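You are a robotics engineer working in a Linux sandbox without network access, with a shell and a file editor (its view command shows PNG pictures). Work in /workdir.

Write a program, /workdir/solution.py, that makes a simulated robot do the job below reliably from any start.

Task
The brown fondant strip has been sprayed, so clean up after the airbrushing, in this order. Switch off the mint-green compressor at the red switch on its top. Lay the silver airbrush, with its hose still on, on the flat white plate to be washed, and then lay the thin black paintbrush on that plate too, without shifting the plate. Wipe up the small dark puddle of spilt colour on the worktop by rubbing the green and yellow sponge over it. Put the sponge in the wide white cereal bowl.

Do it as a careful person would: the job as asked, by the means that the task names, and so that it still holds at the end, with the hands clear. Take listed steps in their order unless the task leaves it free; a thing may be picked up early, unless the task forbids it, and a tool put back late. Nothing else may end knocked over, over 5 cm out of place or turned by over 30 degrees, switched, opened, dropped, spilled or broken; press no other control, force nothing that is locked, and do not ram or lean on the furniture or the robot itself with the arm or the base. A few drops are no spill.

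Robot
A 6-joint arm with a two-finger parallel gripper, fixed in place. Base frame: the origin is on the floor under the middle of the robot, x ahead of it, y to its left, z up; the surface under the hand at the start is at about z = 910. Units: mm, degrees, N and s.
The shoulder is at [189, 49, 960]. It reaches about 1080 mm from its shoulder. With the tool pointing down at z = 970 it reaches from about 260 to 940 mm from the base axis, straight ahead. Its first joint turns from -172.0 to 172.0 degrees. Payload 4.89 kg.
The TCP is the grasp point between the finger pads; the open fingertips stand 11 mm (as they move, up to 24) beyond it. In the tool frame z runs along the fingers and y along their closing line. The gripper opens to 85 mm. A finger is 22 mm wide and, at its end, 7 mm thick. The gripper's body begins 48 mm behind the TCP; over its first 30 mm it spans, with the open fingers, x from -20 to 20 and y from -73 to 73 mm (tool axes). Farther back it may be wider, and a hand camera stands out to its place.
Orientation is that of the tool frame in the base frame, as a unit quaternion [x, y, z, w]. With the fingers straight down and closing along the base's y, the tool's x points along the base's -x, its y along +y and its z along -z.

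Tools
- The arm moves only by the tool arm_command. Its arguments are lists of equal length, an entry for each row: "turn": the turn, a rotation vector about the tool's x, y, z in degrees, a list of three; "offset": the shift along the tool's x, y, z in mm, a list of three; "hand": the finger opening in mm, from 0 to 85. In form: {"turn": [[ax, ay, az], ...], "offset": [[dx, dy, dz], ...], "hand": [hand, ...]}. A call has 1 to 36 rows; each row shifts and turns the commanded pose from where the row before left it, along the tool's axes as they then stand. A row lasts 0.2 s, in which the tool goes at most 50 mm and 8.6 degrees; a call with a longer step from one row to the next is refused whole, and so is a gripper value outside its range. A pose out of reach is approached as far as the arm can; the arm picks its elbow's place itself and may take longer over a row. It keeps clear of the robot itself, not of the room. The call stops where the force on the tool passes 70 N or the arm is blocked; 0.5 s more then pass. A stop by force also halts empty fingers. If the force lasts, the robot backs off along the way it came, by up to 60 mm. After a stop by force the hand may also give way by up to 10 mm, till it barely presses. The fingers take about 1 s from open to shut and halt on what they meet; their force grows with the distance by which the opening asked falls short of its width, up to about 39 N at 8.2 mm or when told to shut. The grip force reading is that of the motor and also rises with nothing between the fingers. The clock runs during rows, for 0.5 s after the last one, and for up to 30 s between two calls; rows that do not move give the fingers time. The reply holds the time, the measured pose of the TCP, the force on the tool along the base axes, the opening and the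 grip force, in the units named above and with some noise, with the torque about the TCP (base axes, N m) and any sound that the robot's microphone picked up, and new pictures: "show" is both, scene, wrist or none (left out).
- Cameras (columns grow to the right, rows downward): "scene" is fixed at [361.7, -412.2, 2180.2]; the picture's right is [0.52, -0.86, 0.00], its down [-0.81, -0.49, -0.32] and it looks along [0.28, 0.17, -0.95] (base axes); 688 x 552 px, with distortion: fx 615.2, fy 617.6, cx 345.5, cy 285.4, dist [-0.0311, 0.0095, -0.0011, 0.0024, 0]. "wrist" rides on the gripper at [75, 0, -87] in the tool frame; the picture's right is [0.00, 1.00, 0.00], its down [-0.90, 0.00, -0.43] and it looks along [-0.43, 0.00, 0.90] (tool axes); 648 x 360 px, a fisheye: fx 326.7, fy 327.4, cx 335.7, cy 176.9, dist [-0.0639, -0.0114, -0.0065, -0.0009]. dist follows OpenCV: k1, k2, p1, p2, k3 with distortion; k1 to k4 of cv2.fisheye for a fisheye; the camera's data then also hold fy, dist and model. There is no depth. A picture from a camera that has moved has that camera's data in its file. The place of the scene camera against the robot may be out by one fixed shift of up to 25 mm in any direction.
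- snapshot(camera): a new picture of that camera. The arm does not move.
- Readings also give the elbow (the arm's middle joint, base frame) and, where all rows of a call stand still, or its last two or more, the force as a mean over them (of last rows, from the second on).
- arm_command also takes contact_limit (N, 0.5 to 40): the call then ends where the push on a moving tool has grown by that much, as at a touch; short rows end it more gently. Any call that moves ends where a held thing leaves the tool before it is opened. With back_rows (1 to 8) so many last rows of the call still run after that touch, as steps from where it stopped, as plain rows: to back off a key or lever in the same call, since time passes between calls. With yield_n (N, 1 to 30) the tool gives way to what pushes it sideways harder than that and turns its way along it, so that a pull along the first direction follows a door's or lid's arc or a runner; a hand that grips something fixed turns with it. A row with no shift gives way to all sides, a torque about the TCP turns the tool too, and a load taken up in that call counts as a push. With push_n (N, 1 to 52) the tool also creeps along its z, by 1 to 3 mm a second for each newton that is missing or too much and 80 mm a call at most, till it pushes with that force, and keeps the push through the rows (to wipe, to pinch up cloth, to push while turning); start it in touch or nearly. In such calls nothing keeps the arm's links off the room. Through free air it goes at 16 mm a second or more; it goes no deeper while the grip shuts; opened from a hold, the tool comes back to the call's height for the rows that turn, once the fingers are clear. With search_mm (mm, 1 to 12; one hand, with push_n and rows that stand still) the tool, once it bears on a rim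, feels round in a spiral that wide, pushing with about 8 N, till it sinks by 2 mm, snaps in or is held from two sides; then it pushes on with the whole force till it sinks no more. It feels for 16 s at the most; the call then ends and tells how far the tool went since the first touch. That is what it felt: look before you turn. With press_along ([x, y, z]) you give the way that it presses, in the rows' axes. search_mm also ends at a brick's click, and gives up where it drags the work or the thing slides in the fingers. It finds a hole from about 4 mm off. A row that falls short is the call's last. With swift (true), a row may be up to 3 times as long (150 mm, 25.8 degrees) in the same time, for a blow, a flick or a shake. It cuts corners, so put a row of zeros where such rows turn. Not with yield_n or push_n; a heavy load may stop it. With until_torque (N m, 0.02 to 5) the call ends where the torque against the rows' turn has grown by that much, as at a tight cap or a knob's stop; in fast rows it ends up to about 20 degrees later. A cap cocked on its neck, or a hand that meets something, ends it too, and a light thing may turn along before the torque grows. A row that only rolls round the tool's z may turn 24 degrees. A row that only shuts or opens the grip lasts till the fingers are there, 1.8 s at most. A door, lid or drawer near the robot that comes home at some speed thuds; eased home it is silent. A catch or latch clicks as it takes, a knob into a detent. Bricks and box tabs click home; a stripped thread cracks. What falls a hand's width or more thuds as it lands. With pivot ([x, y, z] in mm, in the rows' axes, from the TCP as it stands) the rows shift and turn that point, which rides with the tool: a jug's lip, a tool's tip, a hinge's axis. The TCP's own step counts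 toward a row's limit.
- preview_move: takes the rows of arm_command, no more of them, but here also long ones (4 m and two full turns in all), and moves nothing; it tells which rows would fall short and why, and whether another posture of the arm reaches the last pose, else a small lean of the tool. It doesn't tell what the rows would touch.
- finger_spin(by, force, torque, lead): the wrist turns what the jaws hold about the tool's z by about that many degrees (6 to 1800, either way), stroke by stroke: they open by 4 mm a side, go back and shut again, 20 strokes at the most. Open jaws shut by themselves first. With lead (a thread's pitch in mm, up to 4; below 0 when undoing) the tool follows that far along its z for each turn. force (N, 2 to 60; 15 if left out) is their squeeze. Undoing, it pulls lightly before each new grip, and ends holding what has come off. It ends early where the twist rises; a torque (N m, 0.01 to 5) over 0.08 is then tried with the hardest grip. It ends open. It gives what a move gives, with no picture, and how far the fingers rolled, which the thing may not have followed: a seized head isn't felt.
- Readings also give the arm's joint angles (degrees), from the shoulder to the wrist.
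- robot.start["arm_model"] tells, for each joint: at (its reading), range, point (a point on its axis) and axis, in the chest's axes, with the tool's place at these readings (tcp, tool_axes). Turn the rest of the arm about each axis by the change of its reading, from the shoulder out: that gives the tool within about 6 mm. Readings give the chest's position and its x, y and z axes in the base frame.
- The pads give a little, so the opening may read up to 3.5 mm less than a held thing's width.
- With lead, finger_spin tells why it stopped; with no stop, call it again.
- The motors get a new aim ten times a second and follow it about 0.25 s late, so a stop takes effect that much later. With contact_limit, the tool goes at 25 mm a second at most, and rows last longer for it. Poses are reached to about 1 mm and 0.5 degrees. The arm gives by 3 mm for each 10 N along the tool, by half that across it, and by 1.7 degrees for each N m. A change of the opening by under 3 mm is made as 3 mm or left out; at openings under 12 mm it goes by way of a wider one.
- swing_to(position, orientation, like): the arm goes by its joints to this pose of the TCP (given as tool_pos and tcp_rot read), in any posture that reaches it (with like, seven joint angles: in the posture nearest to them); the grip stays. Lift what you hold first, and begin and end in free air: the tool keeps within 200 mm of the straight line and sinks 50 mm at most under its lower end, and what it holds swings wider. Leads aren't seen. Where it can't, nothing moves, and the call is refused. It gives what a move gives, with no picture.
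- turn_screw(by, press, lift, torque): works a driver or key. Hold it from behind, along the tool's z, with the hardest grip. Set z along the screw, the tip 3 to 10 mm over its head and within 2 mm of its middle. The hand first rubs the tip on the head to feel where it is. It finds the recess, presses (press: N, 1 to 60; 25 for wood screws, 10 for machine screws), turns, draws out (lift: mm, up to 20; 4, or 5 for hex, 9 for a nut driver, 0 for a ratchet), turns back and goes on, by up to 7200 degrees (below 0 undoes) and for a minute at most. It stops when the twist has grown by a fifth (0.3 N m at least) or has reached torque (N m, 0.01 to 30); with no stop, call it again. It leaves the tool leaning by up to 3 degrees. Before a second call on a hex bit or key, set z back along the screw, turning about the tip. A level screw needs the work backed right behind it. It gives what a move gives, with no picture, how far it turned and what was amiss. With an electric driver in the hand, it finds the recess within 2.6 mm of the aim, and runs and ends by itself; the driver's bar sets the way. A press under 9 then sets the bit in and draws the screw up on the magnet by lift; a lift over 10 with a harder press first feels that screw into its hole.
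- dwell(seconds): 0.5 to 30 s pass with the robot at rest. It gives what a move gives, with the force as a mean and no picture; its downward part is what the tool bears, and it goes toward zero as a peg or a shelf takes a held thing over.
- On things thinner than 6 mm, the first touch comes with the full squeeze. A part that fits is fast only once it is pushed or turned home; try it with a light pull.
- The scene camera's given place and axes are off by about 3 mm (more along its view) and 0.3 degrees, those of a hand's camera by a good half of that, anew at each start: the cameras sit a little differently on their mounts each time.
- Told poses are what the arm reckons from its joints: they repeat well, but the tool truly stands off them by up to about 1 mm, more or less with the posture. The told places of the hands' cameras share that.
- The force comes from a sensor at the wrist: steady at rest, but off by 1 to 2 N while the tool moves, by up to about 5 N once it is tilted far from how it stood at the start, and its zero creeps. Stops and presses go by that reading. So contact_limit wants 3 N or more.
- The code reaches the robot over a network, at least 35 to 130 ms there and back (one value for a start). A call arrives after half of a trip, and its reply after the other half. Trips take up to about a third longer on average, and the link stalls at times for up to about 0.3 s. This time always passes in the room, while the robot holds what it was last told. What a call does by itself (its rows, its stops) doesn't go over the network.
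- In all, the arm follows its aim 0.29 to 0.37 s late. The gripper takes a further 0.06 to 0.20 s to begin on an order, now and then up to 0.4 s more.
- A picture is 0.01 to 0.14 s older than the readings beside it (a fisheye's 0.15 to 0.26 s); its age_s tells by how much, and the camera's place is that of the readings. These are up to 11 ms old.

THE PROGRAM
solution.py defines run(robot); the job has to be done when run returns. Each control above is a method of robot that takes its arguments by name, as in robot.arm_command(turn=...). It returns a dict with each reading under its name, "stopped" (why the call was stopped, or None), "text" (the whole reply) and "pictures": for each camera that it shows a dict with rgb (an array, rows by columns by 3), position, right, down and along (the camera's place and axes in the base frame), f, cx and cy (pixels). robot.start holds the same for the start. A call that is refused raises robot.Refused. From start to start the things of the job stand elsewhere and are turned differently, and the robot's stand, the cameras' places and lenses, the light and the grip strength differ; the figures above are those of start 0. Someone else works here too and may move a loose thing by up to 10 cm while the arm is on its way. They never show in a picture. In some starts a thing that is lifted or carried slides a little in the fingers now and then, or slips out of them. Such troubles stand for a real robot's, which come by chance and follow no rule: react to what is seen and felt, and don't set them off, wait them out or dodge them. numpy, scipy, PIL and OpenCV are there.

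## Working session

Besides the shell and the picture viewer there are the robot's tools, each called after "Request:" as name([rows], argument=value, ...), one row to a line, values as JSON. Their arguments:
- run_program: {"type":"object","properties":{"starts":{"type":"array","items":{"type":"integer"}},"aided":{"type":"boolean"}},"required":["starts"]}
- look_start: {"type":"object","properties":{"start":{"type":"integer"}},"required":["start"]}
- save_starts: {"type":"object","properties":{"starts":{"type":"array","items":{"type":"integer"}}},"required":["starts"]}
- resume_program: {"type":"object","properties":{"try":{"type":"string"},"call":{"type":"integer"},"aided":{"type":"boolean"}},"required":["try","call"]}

Start 0 reads:
t: 0.0
tool_pos: [321.7, -316.4, 1247.5]
tcp_rot: [0.0, 1.0, 0.0, 0.0]
ft_force: [0.0, 0.0, 0.0]
ft_torque: [0.0, 0.0, 0.0]
opening: 85.2
gripper_force: 0.0
joint angles: [-69.4, -11.8, 0.0, 85.0, 73.1, 90.0, -69.4]
elbow: [36.0, 84.0, 1376.0]
chest position: [-0.0, 0.1, 960.0]
chest axes: [[1.0, 0.0, 0.0], [0.0, 1.0, 0.0], [0.0, 0.0, 1.0]]
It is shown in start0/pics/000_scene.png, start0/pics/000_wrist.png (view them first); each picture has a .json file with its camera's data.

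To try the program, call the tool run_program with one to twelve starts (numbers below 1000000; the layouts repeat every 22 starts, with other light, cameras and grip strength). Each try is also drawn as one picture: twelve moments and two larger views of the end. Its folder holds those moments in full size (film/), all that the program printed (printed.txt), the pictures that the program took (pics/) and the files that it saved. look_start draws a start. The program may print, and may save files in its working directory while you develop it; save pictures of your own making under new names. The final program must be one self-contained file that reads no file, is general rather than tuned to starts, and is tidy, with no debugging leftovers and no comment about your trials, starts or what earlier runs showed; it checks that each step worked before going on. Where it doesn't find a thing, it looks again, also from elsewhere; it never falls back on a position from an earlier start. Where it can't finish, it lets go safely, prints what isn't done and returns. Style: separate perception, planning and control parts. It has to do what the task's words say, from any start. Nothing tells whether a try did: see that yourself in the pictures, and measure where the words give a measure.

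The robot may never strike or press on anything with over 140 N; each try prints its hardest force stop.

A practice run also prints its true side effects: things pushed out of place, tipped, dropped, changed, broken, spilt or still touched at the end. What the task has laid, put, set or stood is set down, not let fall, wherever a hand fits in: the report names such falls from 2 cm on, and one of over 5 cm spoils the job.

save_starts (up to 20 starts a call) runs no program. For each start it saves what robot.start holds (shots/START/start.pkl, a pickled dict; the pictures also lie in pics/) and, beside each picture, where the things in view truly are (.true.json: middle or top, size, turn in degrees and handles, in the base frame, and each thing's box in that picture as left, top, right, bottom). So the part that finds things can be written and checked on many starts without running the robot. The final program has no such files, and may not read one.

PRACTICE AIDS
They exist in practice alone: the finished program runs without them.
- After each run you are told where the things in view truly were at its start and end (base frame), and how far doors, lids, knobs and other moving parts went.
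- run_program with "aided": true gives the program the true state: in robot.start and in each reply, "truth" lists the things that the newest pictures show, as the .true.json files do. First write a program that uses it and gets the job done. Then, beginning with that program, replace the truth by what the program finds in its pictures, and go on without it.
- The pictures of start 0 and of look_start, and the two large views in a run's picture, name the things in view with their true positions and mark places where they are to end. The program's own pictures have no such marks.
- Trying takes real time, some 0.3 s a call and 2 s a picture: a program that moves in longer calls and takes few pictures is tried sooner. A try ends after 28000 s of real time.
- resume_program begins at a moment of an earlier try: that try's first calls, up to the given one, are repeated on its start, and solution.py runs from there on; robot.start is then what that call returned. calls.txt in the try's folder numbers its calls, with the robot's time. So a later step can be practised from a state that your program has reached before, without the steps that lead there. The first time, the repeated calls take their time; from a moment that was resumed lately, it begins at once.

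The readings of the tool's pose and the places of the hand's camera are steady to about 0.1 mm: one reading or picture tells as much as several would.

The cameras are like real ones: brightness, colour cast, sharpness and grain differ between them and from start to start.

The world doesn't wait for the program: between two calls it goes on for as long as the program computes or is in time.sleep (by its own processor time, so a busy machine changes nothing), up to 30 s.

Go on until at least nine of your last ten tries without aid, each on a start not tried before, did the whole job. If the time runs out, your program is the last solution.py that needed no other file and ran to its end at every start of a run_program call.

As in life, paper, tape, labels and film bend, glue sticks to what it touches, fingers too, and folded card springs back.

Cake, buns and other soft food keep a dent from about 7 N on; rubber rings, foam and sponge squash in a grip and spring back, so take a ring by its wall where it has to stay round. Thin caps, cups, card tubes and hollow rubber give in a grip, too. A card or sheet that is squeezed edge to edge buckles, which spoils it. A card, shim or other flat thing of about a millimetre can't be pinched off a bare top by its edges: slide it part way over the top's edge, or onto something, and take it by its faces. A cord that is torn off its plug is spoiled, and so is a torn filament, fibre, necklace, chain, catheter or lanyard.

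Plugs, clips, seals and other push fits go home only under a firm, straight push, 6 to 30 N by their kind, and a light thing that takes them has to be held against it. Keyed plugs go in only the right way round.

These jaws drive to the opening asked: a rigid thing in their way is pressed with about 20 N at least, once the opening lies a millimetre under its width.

```bash
cd /workdir; ls -laR . | head -50; cat start0/pics/*.json; nproc; free -g; python3 -c "import cv2, numpy, scipy; print(cv2.__version__, numpy.__version__, scipy.__version__)"; pip list 2>/dev/null | head -50
```

```text
.:
total 16
drwxr-xr-x  4 agent agent 4096 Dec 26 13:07 .
drwxr-xr-x 22 root  root  4096 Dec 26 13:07 ..
drwxr-xr-x  2 agent agent 4096 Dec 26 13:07 pics
drwxr-xr-x  3 agent agent 4096 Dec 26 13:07 start0

./pics:
total 8
drwxr-xr-x 2 agent agent 4096 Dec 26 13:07 .
drwxr-xr-x 4 agent agent 4096 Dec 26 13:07 ..

./start0:
total 12
drwxr-xr-x 3 agent agent 4096 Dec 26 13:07 .
drwxr-xr-x 4 agent agent 4096 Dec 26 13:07 ..
drwxr-xr-x 2 agent agent 4096 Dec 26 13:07 pics

./start0/pics:
total 920
drwxr-xr-x 2 agent agent   4096 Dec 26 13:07 .
drwxr-xr-x 3 agent agent   4096 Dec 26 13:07 ..
-rw-r--r-- 1 agent agent    275 Jan  1  1970 000_scene.json
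-rw-r--r-- 1 agent agent 584472 Jan  1  1970 000_scene.png
-rw-r--r-- 1 agent agent    273 Jan  1  1970 000_wrist.json
-rw-r--r-- 1 agent agent 337649 Jan  1  1970 000_wrist.png
{"position": [361.7, -412.2, 2180.2], "right": [0.5159, -0.8567, 0.0], "down": [-0.8111, -0.4884, -0.3217], "along": [0.2756, 0.166, -0.9468], "f": 615.2, "cx": 345.5, "cy": 285.4, "fy": 617.6, "dist": [-0.0311, 0.0095, -0.0011, 0.0024, 0], "model": "radial", "age_s": 0.051}{"position": [246.6, -315.6, 1334.8], "right": [0.0009, 1.0, 0.0009], "down": [0.9032, -0.0011, 0.4292], "along": [0.4292, 0.0004, -0.9032], "f": 326.7, "cx": 335.7, "cy": 176.9, "fy": 327.4, "dist": [-0.0639, -0.0114, -0.0065, -0.0009], "model": "fisheye", "age_s": 0.222}2
               total        used        free      shared  buff/cache   available
Mem:               3           0           3           0           0           3
Swap:              0           0           0
4.12.0 2.3.5 1.16.1
```

View /workdir/start0/pics/000_scene.png

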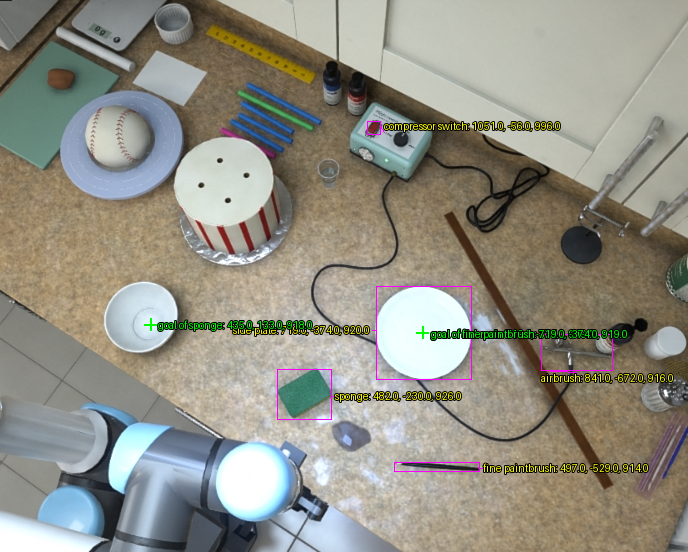

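View /workdir/start0/pics/000_wrist.png

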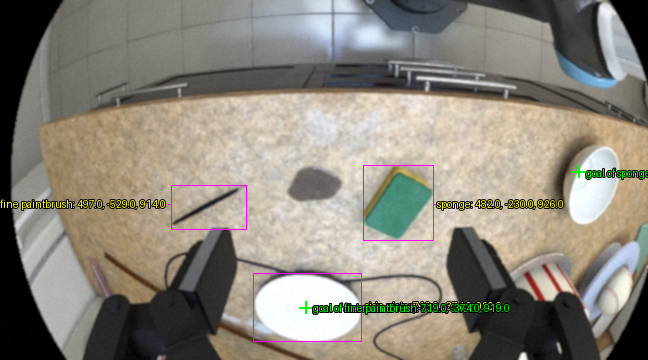

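Request:
save_starts(starts=[0,1,2,3,4,5,6,7,8,9,10,11,12,13,14,15,16,17,18,19])

```text
shots/0: start.pkl, pics/000_scene.true.json, pics/000_wrist.true.json
shots/1: start.pkl, pics/000_scene.true.json, pics/000_wrist.true.json
shots/2: start.pkl, pics/000_scene.true.json, pics/000_wrist.true.json
shots/3: start.pkl, pics/000_scene.true.json, pics/000_wrist.true.json
shots/4: start.pkl, pics/000_scene.true.json, pics/000_wrist.true.json
shots/5: start.pkl, pics/000_scene.true.json, pics/000_wrist.true.json
shots/6: start.pkl, pics/000_scene.true.json, pics/000_wrist.true.json
shots/7: start.pkl, pics/000_scene.true.json, pics/000_wrist.true.json
shots/8: start.pkl, pics/000_scene.true.json, pics/000_wrist.true.json
shots/9: start.pkl, pics/000_scene.true.json, pics/000_wrist.true.json
shots/10: start.pkl, pics/000_scene.true.json, pics/000_wrist.true.json
shots/11: start.pkl, pics/000_scene.true.json, pics/000_wrist.true.json
shots/12: start.pkl, pics/000_scene.true.json, pics/000_wrist.true.json
shots/13: start.pkl, pics/000_scene.true.json, pics/000_wrist.true.json
shots/14: start.pkl, pics/000_scene.true.json, pics/000_wrist.true.json
shots/15: start.pkl, pics/000_scene.true.json, pics/000_wrist.true.json
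shots/16: start.pkl, pics/000_scene.true.json, pics/000_wrist.true.json
shots/17: start.pkl, pics/000_scene.true.json, pics/000_wrist.true.json
start 18: the simulator could not run this start; take another
shots/19: start.pkl, pics/000_scene.true.json, pics/000_wrist.true.json
```

Request:
save_starts(starts=[20,21,22,23,24,25,26,27,28,29,30,31,32,33,34,35,36,37,38,39])

```text
shots/20: start.pkl, pics/000_scene.true.json, pics/000_wrist.true.json
shots/21: start.pkl, pics/000_scene.true.json, pics/000_wrist.true.json
shots/22: start.pkl, pics/000_scene.true.json, pics/000_wrist.true.json
shots/23: start.pkl, pics/000_scene.true.json, pics/000_wrist.true.json
shots/24: start.pkl, pics/000_scene.true.json, pics/000_wrist.true.json
shots/25: start.pkl, pics/000_scene.true.json, pics/000_wrist.true.json
shots/26: start.pkl, pics/000_scene.true.json, pics/000_wrist.true.json
shots/27: start.pkl, pics/000_scene.true.json, pics/000_wrist.true.json
shots/28: start.pkl, pics/000_scene.true.json, pics/000_wrist.true.json
shots/29: start.pkl, pics/000_scene.true.json, pics/000_wrist.true.json
shots/30: start.pkl, pics/000_scene.true.json, pics/000_wrist.true.json
shots/31: start.pkl, pics/000_scene.true.json, pics/000_wrist.true.json
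shots/32: start.pkl, pics/000_scene.true.json, pics/000_wrist.true.json
shots/33: start.pkl, pics/000_scene.true.json, pics/000_wrist.true.json
shots/34: start.pkl, pics/000_scene.true.json, pics/000_wrist.true.json
shots/35: start.pkl, pics/000_scene.true.json, pics/000_wrist.true.json
shots/36: start.pkl, pics/000_scene.true.json, pics/000_wrist.true.json
shots/37: start.pkl, pics/000_scene.true.json, pics/000_wrist.true.json
shots/38: start.pkl, pics/000_scene.true.json, pics/000_wrist.true.json
shots/39: start.pkl, pics/000_scene.true.json, pics/000_wrist.true.json
```

```bash
cd /workdir; ls shots/0 shots/0/pics; cat shots/0/pics/000_scene.true.json; echo; cat shots/0/pics/000_wrist.true.json; python3 -c "
import pickle, pprint
s=pickle.load(open('shots/0/start.pkl','rb'))
for k,v in s.items():
    if k=='pictures':
        for c,p in v.items():
            print(c,{a:(b if a!='rgb' else (b.shape,b.dtype)) for a,b in p.items()})
    else: print(k, repr(v))
"
```

```text
shots/0:
pics
start.pkl

shots/0/pics:
000_scene.json
000_scene.png
000_scene.true.json
000_wrist.json
000_wrist.png
000_wrist.true.json
{"time_s": 0.0, "things": [{"name": "compressor switch", "centre": [1051.0, -56.0, 996.0], "handles": [[1061.0, -56.0, 998.0]], "moves": "turns", "axis": [0.0, 1.0, 0.0], "pivot": [1051.0, -56.0, 994.0], "now": 24.0, "shut_open": [0.0, 24.0], "box": [367, 121, 380, 134]}, {"name": "airbrush", "centre": [841.0, -672.0, 916.0], "size": [147.0, 20.0, 64.0], "yaw": -81.0, "tilt": 87, "foot_top_z": [900.0, 932.0], "box": [541, 334, 612, 370]}, {"name": "side plate", "centre": [719.0, -374.0, 920.0], "size": [200.0, 197.0, 20.0], "yaw": -178.0, "tilt": 0, "foot_top_z": [910.0, 930.0], "box": [376, 286, 471, 379]}, {"name": "fine paintbrush", "centre": [497.0, -529.0, 914.0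], "size": [170.0, 9.0, 9.0], "yaw": 117.0, "tilt": 0, "foot_top_z": [910.0, 919.0], "box": [394, 462, 479, 471]}, {"name": "sponge", "centre": [482.0, -230.0, 926.0], "corners": [[536.0, -225.0, 927.0], [457.0, -182.0, 913.0], [428.0, -235.0, 927.0], [507.0, -278.0, 939.0]], "top_z": 942.0, "box": [277, 369, 331, 419]}, {"name": "small bowl", "top": [435.0, 133.0, 918.0], "size": [54.0, 54.0], "yaw": -33.0}]}
{"time_s": 0.0, "things": [{"name": "compressor switch", "centre": [1051.0, -56.0, 996.0], "handles": [[1061.0, -56.0, 998.0]], "moves": "turns", "axis": [0.0, 1.0, 0.0], "pivot": [1051.0, -56.0, 994.0], "now": 24.0, "shut_open": [0.0, 24.0]}, {"name": "airbrush", "centre": [841.0, -672.0, 916.0], "size": [147.0, 20.0, 64.0], "yaw": -81.0, "tilt": 87, "foot_top_z": [900.0, 932.0]}, {"name": "side plate", "centre": [719.0, -374.0, 920.0], "size": [200.0, 197.0, 20.0], "yaw": -178.0, "tilt": 0, "foot_top_z": [910.0, 930.0], "box": [253, 273, 361, 341]}, {"name": "fine paintbrush", "centre": [497.0, -529.0, 914.0], "size": [170.0, 9.0, 9.0], "yaw": 117.0, "tilt": 0, "foot_top_z": [910.0, 919.0], "box": [171, 185, 246, 229]}, {"name": "sponge", "centre": [482.0, -230.0, 926.0], "corners": [[536.0, -225.0, 927.0], [457.0, -182.0, 913.0], [428.0, -235.0, 927.0], [507.0, -278.0, 939.0]], "top_z": 942.0, "box": [363, 165, 433, 240]}, {"name": "small bowl", "top": [435.0, 133.0, 918.0], "size": [54.0, 54.0], "yaw": -33.0}]}stopped None
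text 't: 0.0\ntool_pos: [321.7, -316.4, 1247.5]\ntcp_rot: [0.0, 1.0, 0.0, 0.0]\nft_force: [0.0, 0.0, 0.0]\nft_torque: [0.0, 0.0, 0.0]\nopening: 85.2\ngripper_force: 0.0\njoint angles: [-69.4, -11.8, 0.0, 85.0, 73.1, 90.0, -69.4]\nelbow: [36.0, 84.0, 1376.0]\nchest position: [-0.0, 0.1, 960.0]\nchest axes: [[1.0, 0.0, 0.0], [0.0, 1.0, 0.0], [0.0, 0.0, 1.0]]'
t 0.0
tool_pos [321.7, -316.4, 1247.5]
tcp_rot [0.0, 1.0, 0.0, 0.0]
ft_force [0.0, 0.0, 0.0]
ft_torque [0.0, 0.0, 0.0]
opening 85.2
gripper_force 0.0
joint angles [-69.4, -11.8, 0.0, 85.0, 73.1, 90.0, -69.4]
elbow [36.0, 84.0, 1376.0]
chest position [-0.0, 0.1, 960.0]
chest axes [[1.0, 0.0, 0.0], [0.0, 1.0, 0.0], [0.0, 0.0, 1.0]]
scene {'position': array([ 361.7, -412.2, 2180.2]), 'right': array([ 0.5159, -0.8567,  0.    ]), 'down': array([-0.8111, -0.4884, -0.3217]), 'along': array([ 0.2756,  0.166 , -0.9468]), 'f': 615.2, 'cx': 345.5, 'cy': 285.4, 'fy': 617.6, 'dist': array([-0.0311,  0.0095, -0.0011,  0.0024,  0.    ]), 'model': 'radial', 'age_s': 0.051, 'rgb': ((552, 688, 3), dtype('uint8'))}
wrist {'position': array([ 246.6, -315.6, 1334.8]), 'right': array([9.e-04, 1.e+00, 9.e-04]), 'down': array([ 0.9032, -0.0011,  0.4292]), 'along': array([ 4.292e-01,  4.000e-04, -9.032e-01]), 'f': 326.7, 'cx': 335.7, 'cy': 176.9, 'fy': 327.4, 'dist': array([-0.0639, -0.0114, -0.0065, -0.0009]), 'model': 'fisheye', 'age_s': 0.222, 'rgb': ((360, 648, 3), dtype('uint8'))}
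arm_model {'at': [-69.44, -11.8, 0.0, 84.95, 73.11, 89.99, -69.41], 'range': [[-170.0, 170.0], [-95.0, 112.0], [0.0, 0.0], [2.0, 164.0], [-66.0, 273.0], [-170.0, 170.0], [-175.0, 175.0]], 'point': [[60.0, 0.0, 0.0], [189.2, 48.5, 0.0], [189.2, 48.5, 0.0], [36.0, 83.8, 416.0], [167.8, -267.5, 529.6], [286.7, -222.9, 529.6], [321.8, -316.4, 429.5]], 'axis': [[0.0, 0.0, 1.0], [0.9363, 0.3513, 0.0], [0.0, 0.0, 0.0], [0.9363, 0.3513, 0.0], [-0.9363, -0.3513, 0.0], [-0.3513, 0.9363, 0.0008], [-0.0001, 0.0009, -1.0]], 'slides': [False, False, False, False, False, False, False], 'tcp': [321.8, -316.3, 287.5], 'tool_axes': [[-1.0, 0.0005, 0.0001], [0.0005, 1.0, 0.0009], [-0.0001, 0.0009, -1.0]]}
```

```bash
cd /workdir; mkdir -p dev view; cat > dev/mont.py <<'E'
import pickle,cv2,numpy as np,os,sys
def load(n): return pickle.load(open(f'/workdir/shots/{n}/start.pkl','rb'))
ids=[i for i in range(22) if os.path.exists(f'/workdir/shots/{i}/start.pkl')]
for k in range(0,len(ids),4):
    ims=[]
    for i in ids[k:k+4]:
        im=load(i)['pictures']['scene']['rgb'][:,:,::-1].copy()
        c=np.zeros((600,760,3),np.uint8); h,w=im.shape[:2]; c[:min(h,600),:min(w,760)]=im[:600,:760]
        cv2.putText(c,str(i),(5,25),0,1,(0,0,255),2); ims.append(c)
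    while len(ims)<4: ims.append(ims[0]*0)
    cv2.imwrite(f'/workdir/view/m{k//4}.png',np.vstack([np.hstack(ims[:2]),np.hstack(ims[2:])]))
E
python3 dev/mont.py; python3 -c "
import pickle,json,os
for i in range(40):
    if not os.path.exists(f'shots/{i}/start.pkl'): continue
    s=pickle.load(open(f'shots/{i}/start.pkl','rb'))
    t=json.load(open(f'shots/{i}/pics/000_scene.true.json'))['things']
    p=s['pictures']['scene']
    print(i,s['tool_pos'],s['chest position'],p['position'],p['rgb'].shape,p['f'],s['pictures']['wrist']['rgb'].shape,s['pictures']['wrist']['f'])
    if i<22: print('    ',[(x['name'][:8],[int(v) for v in x.get('centre',x.get('top'))],x.get('yaw',x.get('axis')),x.get('tilt')) for x in t])
"
```

```text
0 [321.7, -316.4, 1247.5] [-0.0, 0.1, 960.0] [ 361.7 -412.2 2180.2] (552, 688, 3) 615.2 (360, 648, 3) 326.7
     [('compress', [1051, -56, 996], [0.0, 1.0, 0.0], None), ('airbrush', [841, -672, 916], -81.0, 87), ('side pla', [719, -374, 920], -178.0, 0), ('fine pai', [497, -529, 914], 117.0, 0), ('sponge', [482, -230, 926], None, None), ('small bo', [435, 133, 918], -33.0, None)]
1 [362.9, 137.6, 1288.1] [0.1, 0.1, 960.1] [  60.8  644.9 1860.2] (552, 688, 3) 604.3 (360, 648, 3) 326.7
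     [('compress', [783, 704, 996], [-0.71, 0.71, 0.0], None), ('airbrush', [1070, 120, 916], -36.0, 87), ('side pla', [831, 259, 920], -66.0, 0), ('fine pai', [731, 13, 914], -90.0, 0), ('sponge', [513, 243, 926], None, None), ('small bo', [326, 397, 918], 29.0, None), ('cereal b', [326, 397, 944], 29.0, 0)]
2 [471.8, 47.0, 1278.0] [0.2, -0.1, 959.9] [ 272.1 -475.  2095.7] (552, 688, 3) 495.9 (360, 648, 3) 326.7
     [('compress', [1051, 44, 996], [0.0, 1.0, 0.0], None), ('airbrush', [841, -573, 916], -81.0, 87), ('side pla', [749, -290, 920], -109.0, 0), ('fine pai', [435, -601, 914], -85.0, 0), ('sponge', [403, -50, 926], None, None), ('small bo', [437, 122, 918], -24.0, None), ('cereal b', [437, 122, 944], -24.0, 0), ('striped ', [745, 220, 991], -90.0, 0)]
3 [382.7, -64.0, 1340.7] [-0.0, 0.1, 959.9] [ 453.3 -203.4 2145.5] (552, 688, 3) 447.8 (360, 648, 3) 326.7
     [('compress', [1051, 44, 996], [0.0, 1.0, 0.0], None), ('airbrush', [841, -573, 916], -81.0, 87), ('side pla', [749, -305, 920], -116.0, 0), ('fine pai', [378, -360, 914], 77.0, 0), ('sponge', [449, -109, 926], None, None), ('small bo', [425, 51, 918], -22.0, None), ('cereal b', [425, 51, 944], -22.0, 0)]
4 [440.3, 58.6, 1278.4] [0.2, 0.0, 960.1] [ 463.7 -117.4 2153.7] (552, 688, 3) 619.9 (360, 648, 3) 326.7
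     [('compress', [1051, 44, 996], [0.0, 1.0, 0.0], None), ('airbrush', [841, -573, 916], -81.0, 87), ('side pla', [830, -251, 920], -132.0, 0), ('fine pai', [521, -409, 914], -36.0, 0), ('sponge', [370, -87, 926], None, None), ('small bo', [501, 76, 918], 80.0, None), ('cereal b', [501, 76, 944], 80.0, 0)]
5 [454.9, -17.0, 1254.0] [0.0, 0.1, 959.9] [ 375.4   10.8 2087. ] (552, 688, 3) 526.7 (360, 648, 3) 326.7
     [('compress', [1051, 44, 996], [0.0, 1.0, 0.0], None), ('airbrush', [841, -572, 916], -81.0, 87), ('side pla', [803, -283, 920], 162.0, 0), ('fine pai', [427, -588, 914], 27.0, 0), ('sponge', [390, -140, 926], None, None), ('small bo', [521, 164, 918], -82.0, None), ('cereal b', [521, 164, 944], -82.0, 0)]
6 [301.1, -243.9, 1337.4] [0.1, -0.0, 960.0] [ 449.5 -464.8 2147.1] (552, 688, 3) 519.8 (360, 648, 3) 326.7
     [('compress', [1051, 44, 996], [0.0, 1.0, 0.0], None), ('airbrush', [841, -573, 916], -81.0, 87), ('side pla', [741, -293, 920], 128.0, 0), ('fine pai', [516, -621, 914], -111.0, 0), ('sponge', [445, -52, 926], None, None), ('small bo', [458, 113, 918], 116.0, None)]
7 [258.8, 289.5, 1324.0] [-0.1, -0.1, 960.1] [ 519.   58. 2194.] (552, 688, 3) 636.8 (360, 648, 3) 326.7
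     [('compress', [783, 704, 996], [-0.71, 0.71, 0.0], None), ('airbrush', [1070, 120, 916], -36.0, 87), ('side pla', [852, 241, 920], -125.0, 0), ('fine pai', [723, -191, 914], 106.0, 0), ('sponge', [425, 270, 926], None, None), ('small bo', [232, 361, 918], -102.0, None), ('cereal b', [232, 361, 944], -102.0, 0)]
8 [253.2, -293.7, 1285.4] [-0.1, -0.1, 959.9] [ 295.8  -48.6 2072.4] (552, 688, 3) 559.9 (360, 648, 3) 326.7
     [('compress', [1051, 44, 996], [0.0, 1.0, 0.0], None), ('airbrush', [841, -572, 916], -81.0, 87), ('side pla', [774, -349, 920], 178.0, 0), ('fine pai', [412, -552, 914], -27.0, 0), ('sponge', [460, -111, 926], None, None), ('small bo', [488, 117, 918], -60.0, None)]
9 [364.0, -135.0, 1329.0] [0.1, -0.1, 960.0] [ 413.5 -594.5 2064.8] (552, 688, 3) 518.8 (360, 648, 3) 326.7
     [('compress', [1051, 44, 996], [0.0, 1.0, 0.0], None), ('airbrush', [841, -572, 916], -81.0, 87), ('side pla', [782, -329, 920], -6.0, 0), ('fine pai', [449, -558, 914], -159.0, 0), ('sponge', [435, -144, 926], None, None), ('small bo', [455, 48, 918], 135.0, None), ('cereal b', [455, 48, 944], 135.0, 0)]
10 [217.2, 440.5, 1255.2] [0.1, 0.1, 960.0] [ 429.8 -120.2 2154.1] (552, 688, 3) 524.0 (360, 648, 3) 326.7
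     [('compress', [783, 704, 996], [-0.71, 0.71, 0.0], None), ('airbrush', [1070, 119, 916], -36.0, 87), ('side pla', [828, 312, 920], -17.0, 0), ('fine pai', [871, -140, 914], -35.0, 0), ('sponge', [525, 211, 926], None, None), ('small bo', [226, 368, 918], 173.0, None), ('cereal b', [226, 368, 944], 173.0, 0), ('striped ', [442, 612, 991], -45.0, 0), ('baseball', [226, 813, 1028], -20.0, 0)]
11 [449.9, 110.5, 1264.5] [-0.1, -0.1, 960.0] [ 349.    69.2 2154.5] (552, 688, 3) 543.9 (360, 648, 3) 326.7
     [('compress', [783, 704, 996], [-0.71, 0.71, 0.0], None), ('airbrush', [1070, 120, 916], -36.0, 87), ('side pla', [821, 261, 920], 164.0, 0), ('fine pai', [794, -198, 914], 162.0, 0), ('sponge', [370, 300, 926], None, None), ('small bo', [240, 467, 918], 64.0, None)]
12 [510.0, -34.9, 1225.7] [0.2, -0.0, 959.9] [ 499.1  142.4 2149.1] (552, 688, 3) 527.9 (360, 648, 3) 326.7
     [('compress', [747, 740, 996], [-0.71, 0.71, 0.0], None), ('airbrush', [1035, 155, 916], -36.0, 87), ('side pla', [820, 278, 920], 21.0, 0), ('fine pai', [656, -87, 914], 114.0, 0), ('sponge', [332, 177, 926], None, None), ('small bo', [232, 453, 918], -86.0, None)]
13 [383.8, 56.6, 1302.0] [-0.1, 0.0, 960.0] [ 586.6   34.8 2239.3] (552, 688, 3) 469.7 (360, 648, 3) 326.7
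     [('compress', [783, 704, 996], [-0.71, 0.71, 0.0], None), ('airbrush', [1070, 119, 916], -36.0, 87), ('side pla', [889, 272, 921], 22.0, 1), ('fine pai', [868, -290, 914], -157.0, 0), ('sponge', [549, 206, 926], None, None), ('small bo', [234, 371, 918], 64.0, None)]
14 [336.5, -192.9, 1292.3] [-0.0, 0.1, 959.8] [ 366.5  -88.3 2145.9] (552, 688, 3) 465.2 (360, 648, 3) 326.7
     [('compress', [1051, 44, 996], [0.0, 1.0, 0.0], None), ('airbrush', [841, -572, 916], -81.0, 87), ('side pla', [875, -306, 922], 83.0, 2), ('fine pai', [553, -673, 914], 57.0, 0), ('sponge', [381, -135, 926], None, None), ('small bo', [453, 127, 918], 10.0, None)]
15 [274.7, -353.6, 1245.5] [-0.1, 0.2, 960.0] [ 507.1  -23.1 2122.9] (552, 688, 3) 419.0 (360, 648, 3) 326.7
     [('compress', [1051, 44, 996], [0.0, 1.0, 0.0], None), ('airbrush', [841, -572, 916], -81.0, 87), ('side pla', [787, -295, 920], -100.0, 0), ('fine pai', [458, -398, 914], -177.0, 0), ('sponge', [403, -149, 926], None, None), ('small bo', [500, 174, 918], -173.0, None)]
16 [438.0, 8.9, 1248.5] [-0.0, 0.1, 960.0] [ 511.6 -256.4 2178.7] (552, 688, 3) 506.1 (360, 648, 3) 326.7
     [('compress', [1051, 44, 996], [0.0, 1.0, 0.0], None), ('airbrush', [841, -573, 916], -81.0, 87), ('side pla', [845, -290, 920], 52.0, 0), ('fine pai', [510, -594, 914], 116.0, 0), ('sponge', [362, 22, 926], None, None), ('small bo', [464, 228, 918], -36.0, None), ('cereal b', [464, 228, 944], -36.0, 0)]
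17 [366.6, 129.7, 1281.6] [0.1, -0.2, 960.1] [ 452.4 -174.1 2131. ] (552, 688, 3) 500.3 (360, 648, 3) 326.7
     [('compress', [1051, 44, 996], [0.0, 1.0, 0.0], None), ('airbrush', [841, -573, 916], -81.0, 87), ('side pla', [817, -294, 920], -134.0, 0), ('fine pai', [533, -674, 914], -177.0, 0), ('sponge', [425, -143, 926], None, None), ('small bo', [486, 86, 918], 71.0, None), ('cereal b', [486, 86, 944], 71.0, 0)]
19 [243.3, 301.8, 1278.6] [-0.1, 0.1, 959.8] [ 373.5  190.6 2157.4] (552, 688, 3) 517.2 (360, 648, 3) 326.7
     [('compress', [783, 704, 996], [-0.71, 0.71, 0.0], None), ('airbrush', [1070, 119, 916], -36.0, 87), ('side pla', [798, 276, 920], 21.0, 0), ('fine pai', [835, -88, 914], -10.0, 0), ('sponge', [386, 276, 926], None, None), ('small bo', [261, 424, 918], -7.0, None), ('cereal b', [261, 424, 944], -7.0, 0)]
20 [455.8, 131.3, 1246.1] [0.0, -0.1, 959.8] [ 313.1 -435.8 2137. ] (552, 688, 3) 600.8 (360, 648, 3) 326.7
     [('compress', [1051, -56, 996], [0.0, 1.0, 0.0], None), ('airbrush', [841, -673, 916], -81.0, 87), ('side pla', [758, -385, 920], -29.0, 0), ('fine pai', [441, -553, 914], -70.0, 0), ('sponge', [523, -214, 926], None, None), ('small bo', [448, 73, 918], 82.0, None), ('cereal b', [448, 73, 944], 82.0, 0), ('striped ', [745, 120, 991], -90.0, 0)]
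21 [353.7, 159.5, 1316.8] [-0.1, 0.0, 960.1] [ 314.6 -385.8 2117.7] (552, 688, 3) 585.2 (360, 648, 3) 326.7
     [('compress', [1051, 44, 996], [0.0, 1.0, 0.0], None), ('airbrush', [841, -573, 916], -81.0, 87), ('side pla', [697, -294, 921], 149.0, 2), ('fine pai', [390, -393, 914], 89.0, 0), ('sponge', [483, 39, 926], None, None), ('small bo', [491, 236, 918], 0.0, None), ('cereal b', [491, 236, 944], 0.0, 0)]
22 [353.7, -159.8, 1323.8] [-0.0, -0.1, 960.2] [ 337.7  -11.5 2154.3] (552, 688, 3) 469.7 (360, 648, 3) 326.7
23 [386.5, 35.3, 1316.3] [0.1, 0.1, 960.0] [ 607.2  161.4 2163.2] (552, 688, 3) 569.0 (360, 648, 3) 326.7
24 [342.1, -182.3, 1321.9] [0.0, 0.1, 960.1] [ 452.6 -204.  2169.3] (552, 688, 3) 538.7 (360, 648, 3) 326.7
25 [373.1, -108.2, 1345.9] [0.0, 0.1, 960.1] [ 408.4  -43.  2113.9] (552, 688, 3) 483.3 (360, 648, 3) 326.7
26 [226.1, -315.5, 1291.3] [-0.2, 0.1, 960.2] [ 217.  -343.6 2092.3] (552, 688, 3) 547.3 (360, 648, 3) 326.7
27 [386.0, -38.6, 1317.3] [0.3, 0.2, 960.0] [ 474.3 -229.7 2130.6] (552, 688, 3) 501.3 (360, 648, 3) 326.7
28 [468.4, -75.7, 1264.8] [0.1, 0.0, 960.0] [ 422.  -430.3 2148. ] (552, 688, 3) 485.4 (360, 648, 3) 326.7
29 [163.0, 352.7, 1289.1] [0.1, 0.1, 960.0] [ 479.1 -135.3 2133.1] (552, 688, 3) 546.9 (360, 648, 3) 326.7
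30 [313.2, -229.1, 1314.8] [0.1, 0.0, 960.1] [ 266.6 -161.9 2075.7] (552, 688, 3) 546.5 (360, 648, 3) 326.7
31 [468.4, 73.1, 1266.6] [-0.0, 0.0, 959.9] [ 463.3 -164.7 2128.6] (552, 688, 3) 515.5 (360, 648, 3) 326.7
32 [338.1, 350.1, 1270.4] [0.1, -0.2, 960.0] [ 607.6 -160.3 2164.3] (552, 688, 3) 491.6 (360, 648, 3) 326.7
33 [448.4, -140.6, 1279.7] [-0.1, 0.1, 960.1] [ 366.1  -54.5 2123. ] (552, 688, 3) 519.8 (360, 648, 3) 326.7
34 [395.2, 262.0, 1267.8] [0.0, -0.3, 960.0] [ 507.9  224.5 2156.4] (552, 688, 3) 509.7 (360, 648, 3) 326.7
35 [345.0, 178.4, 1293.7] [0.1, 0.0, 960.0] [ 445.3   98.4 2226.7] (552, 688, 3) 513.5 (360, 648, 3) 326.7
36 [386.3, 40.2, 1307.3] [0.0, 0.1, 959.9] [ 249.  -446.4 2110.5] (552, 688, 3) 569.9 (360, 648, 3) 326.7
37 [341.7, -183.9, 1297.3] [0.1, 0.3, 960.2] [ 449.8 -105.2 2126.1] (552, 688, 3) 503.7 (360, 648, 3) 326.7
38 [342.0, -346.1, 1262.0] [-0.1, 0.1, 959.9] [ 315.2 -127.2 2142.4] (552, 688, 3) 561.8 (360, 648, 3) 326.7
39 [503.7, -96.8, 1225.1] [0.3, -0.0, 960.1] [ 531.3 -193.9 2143.8] (552, 688, 3) 503.9 (360, 648, 3) 326.7
```

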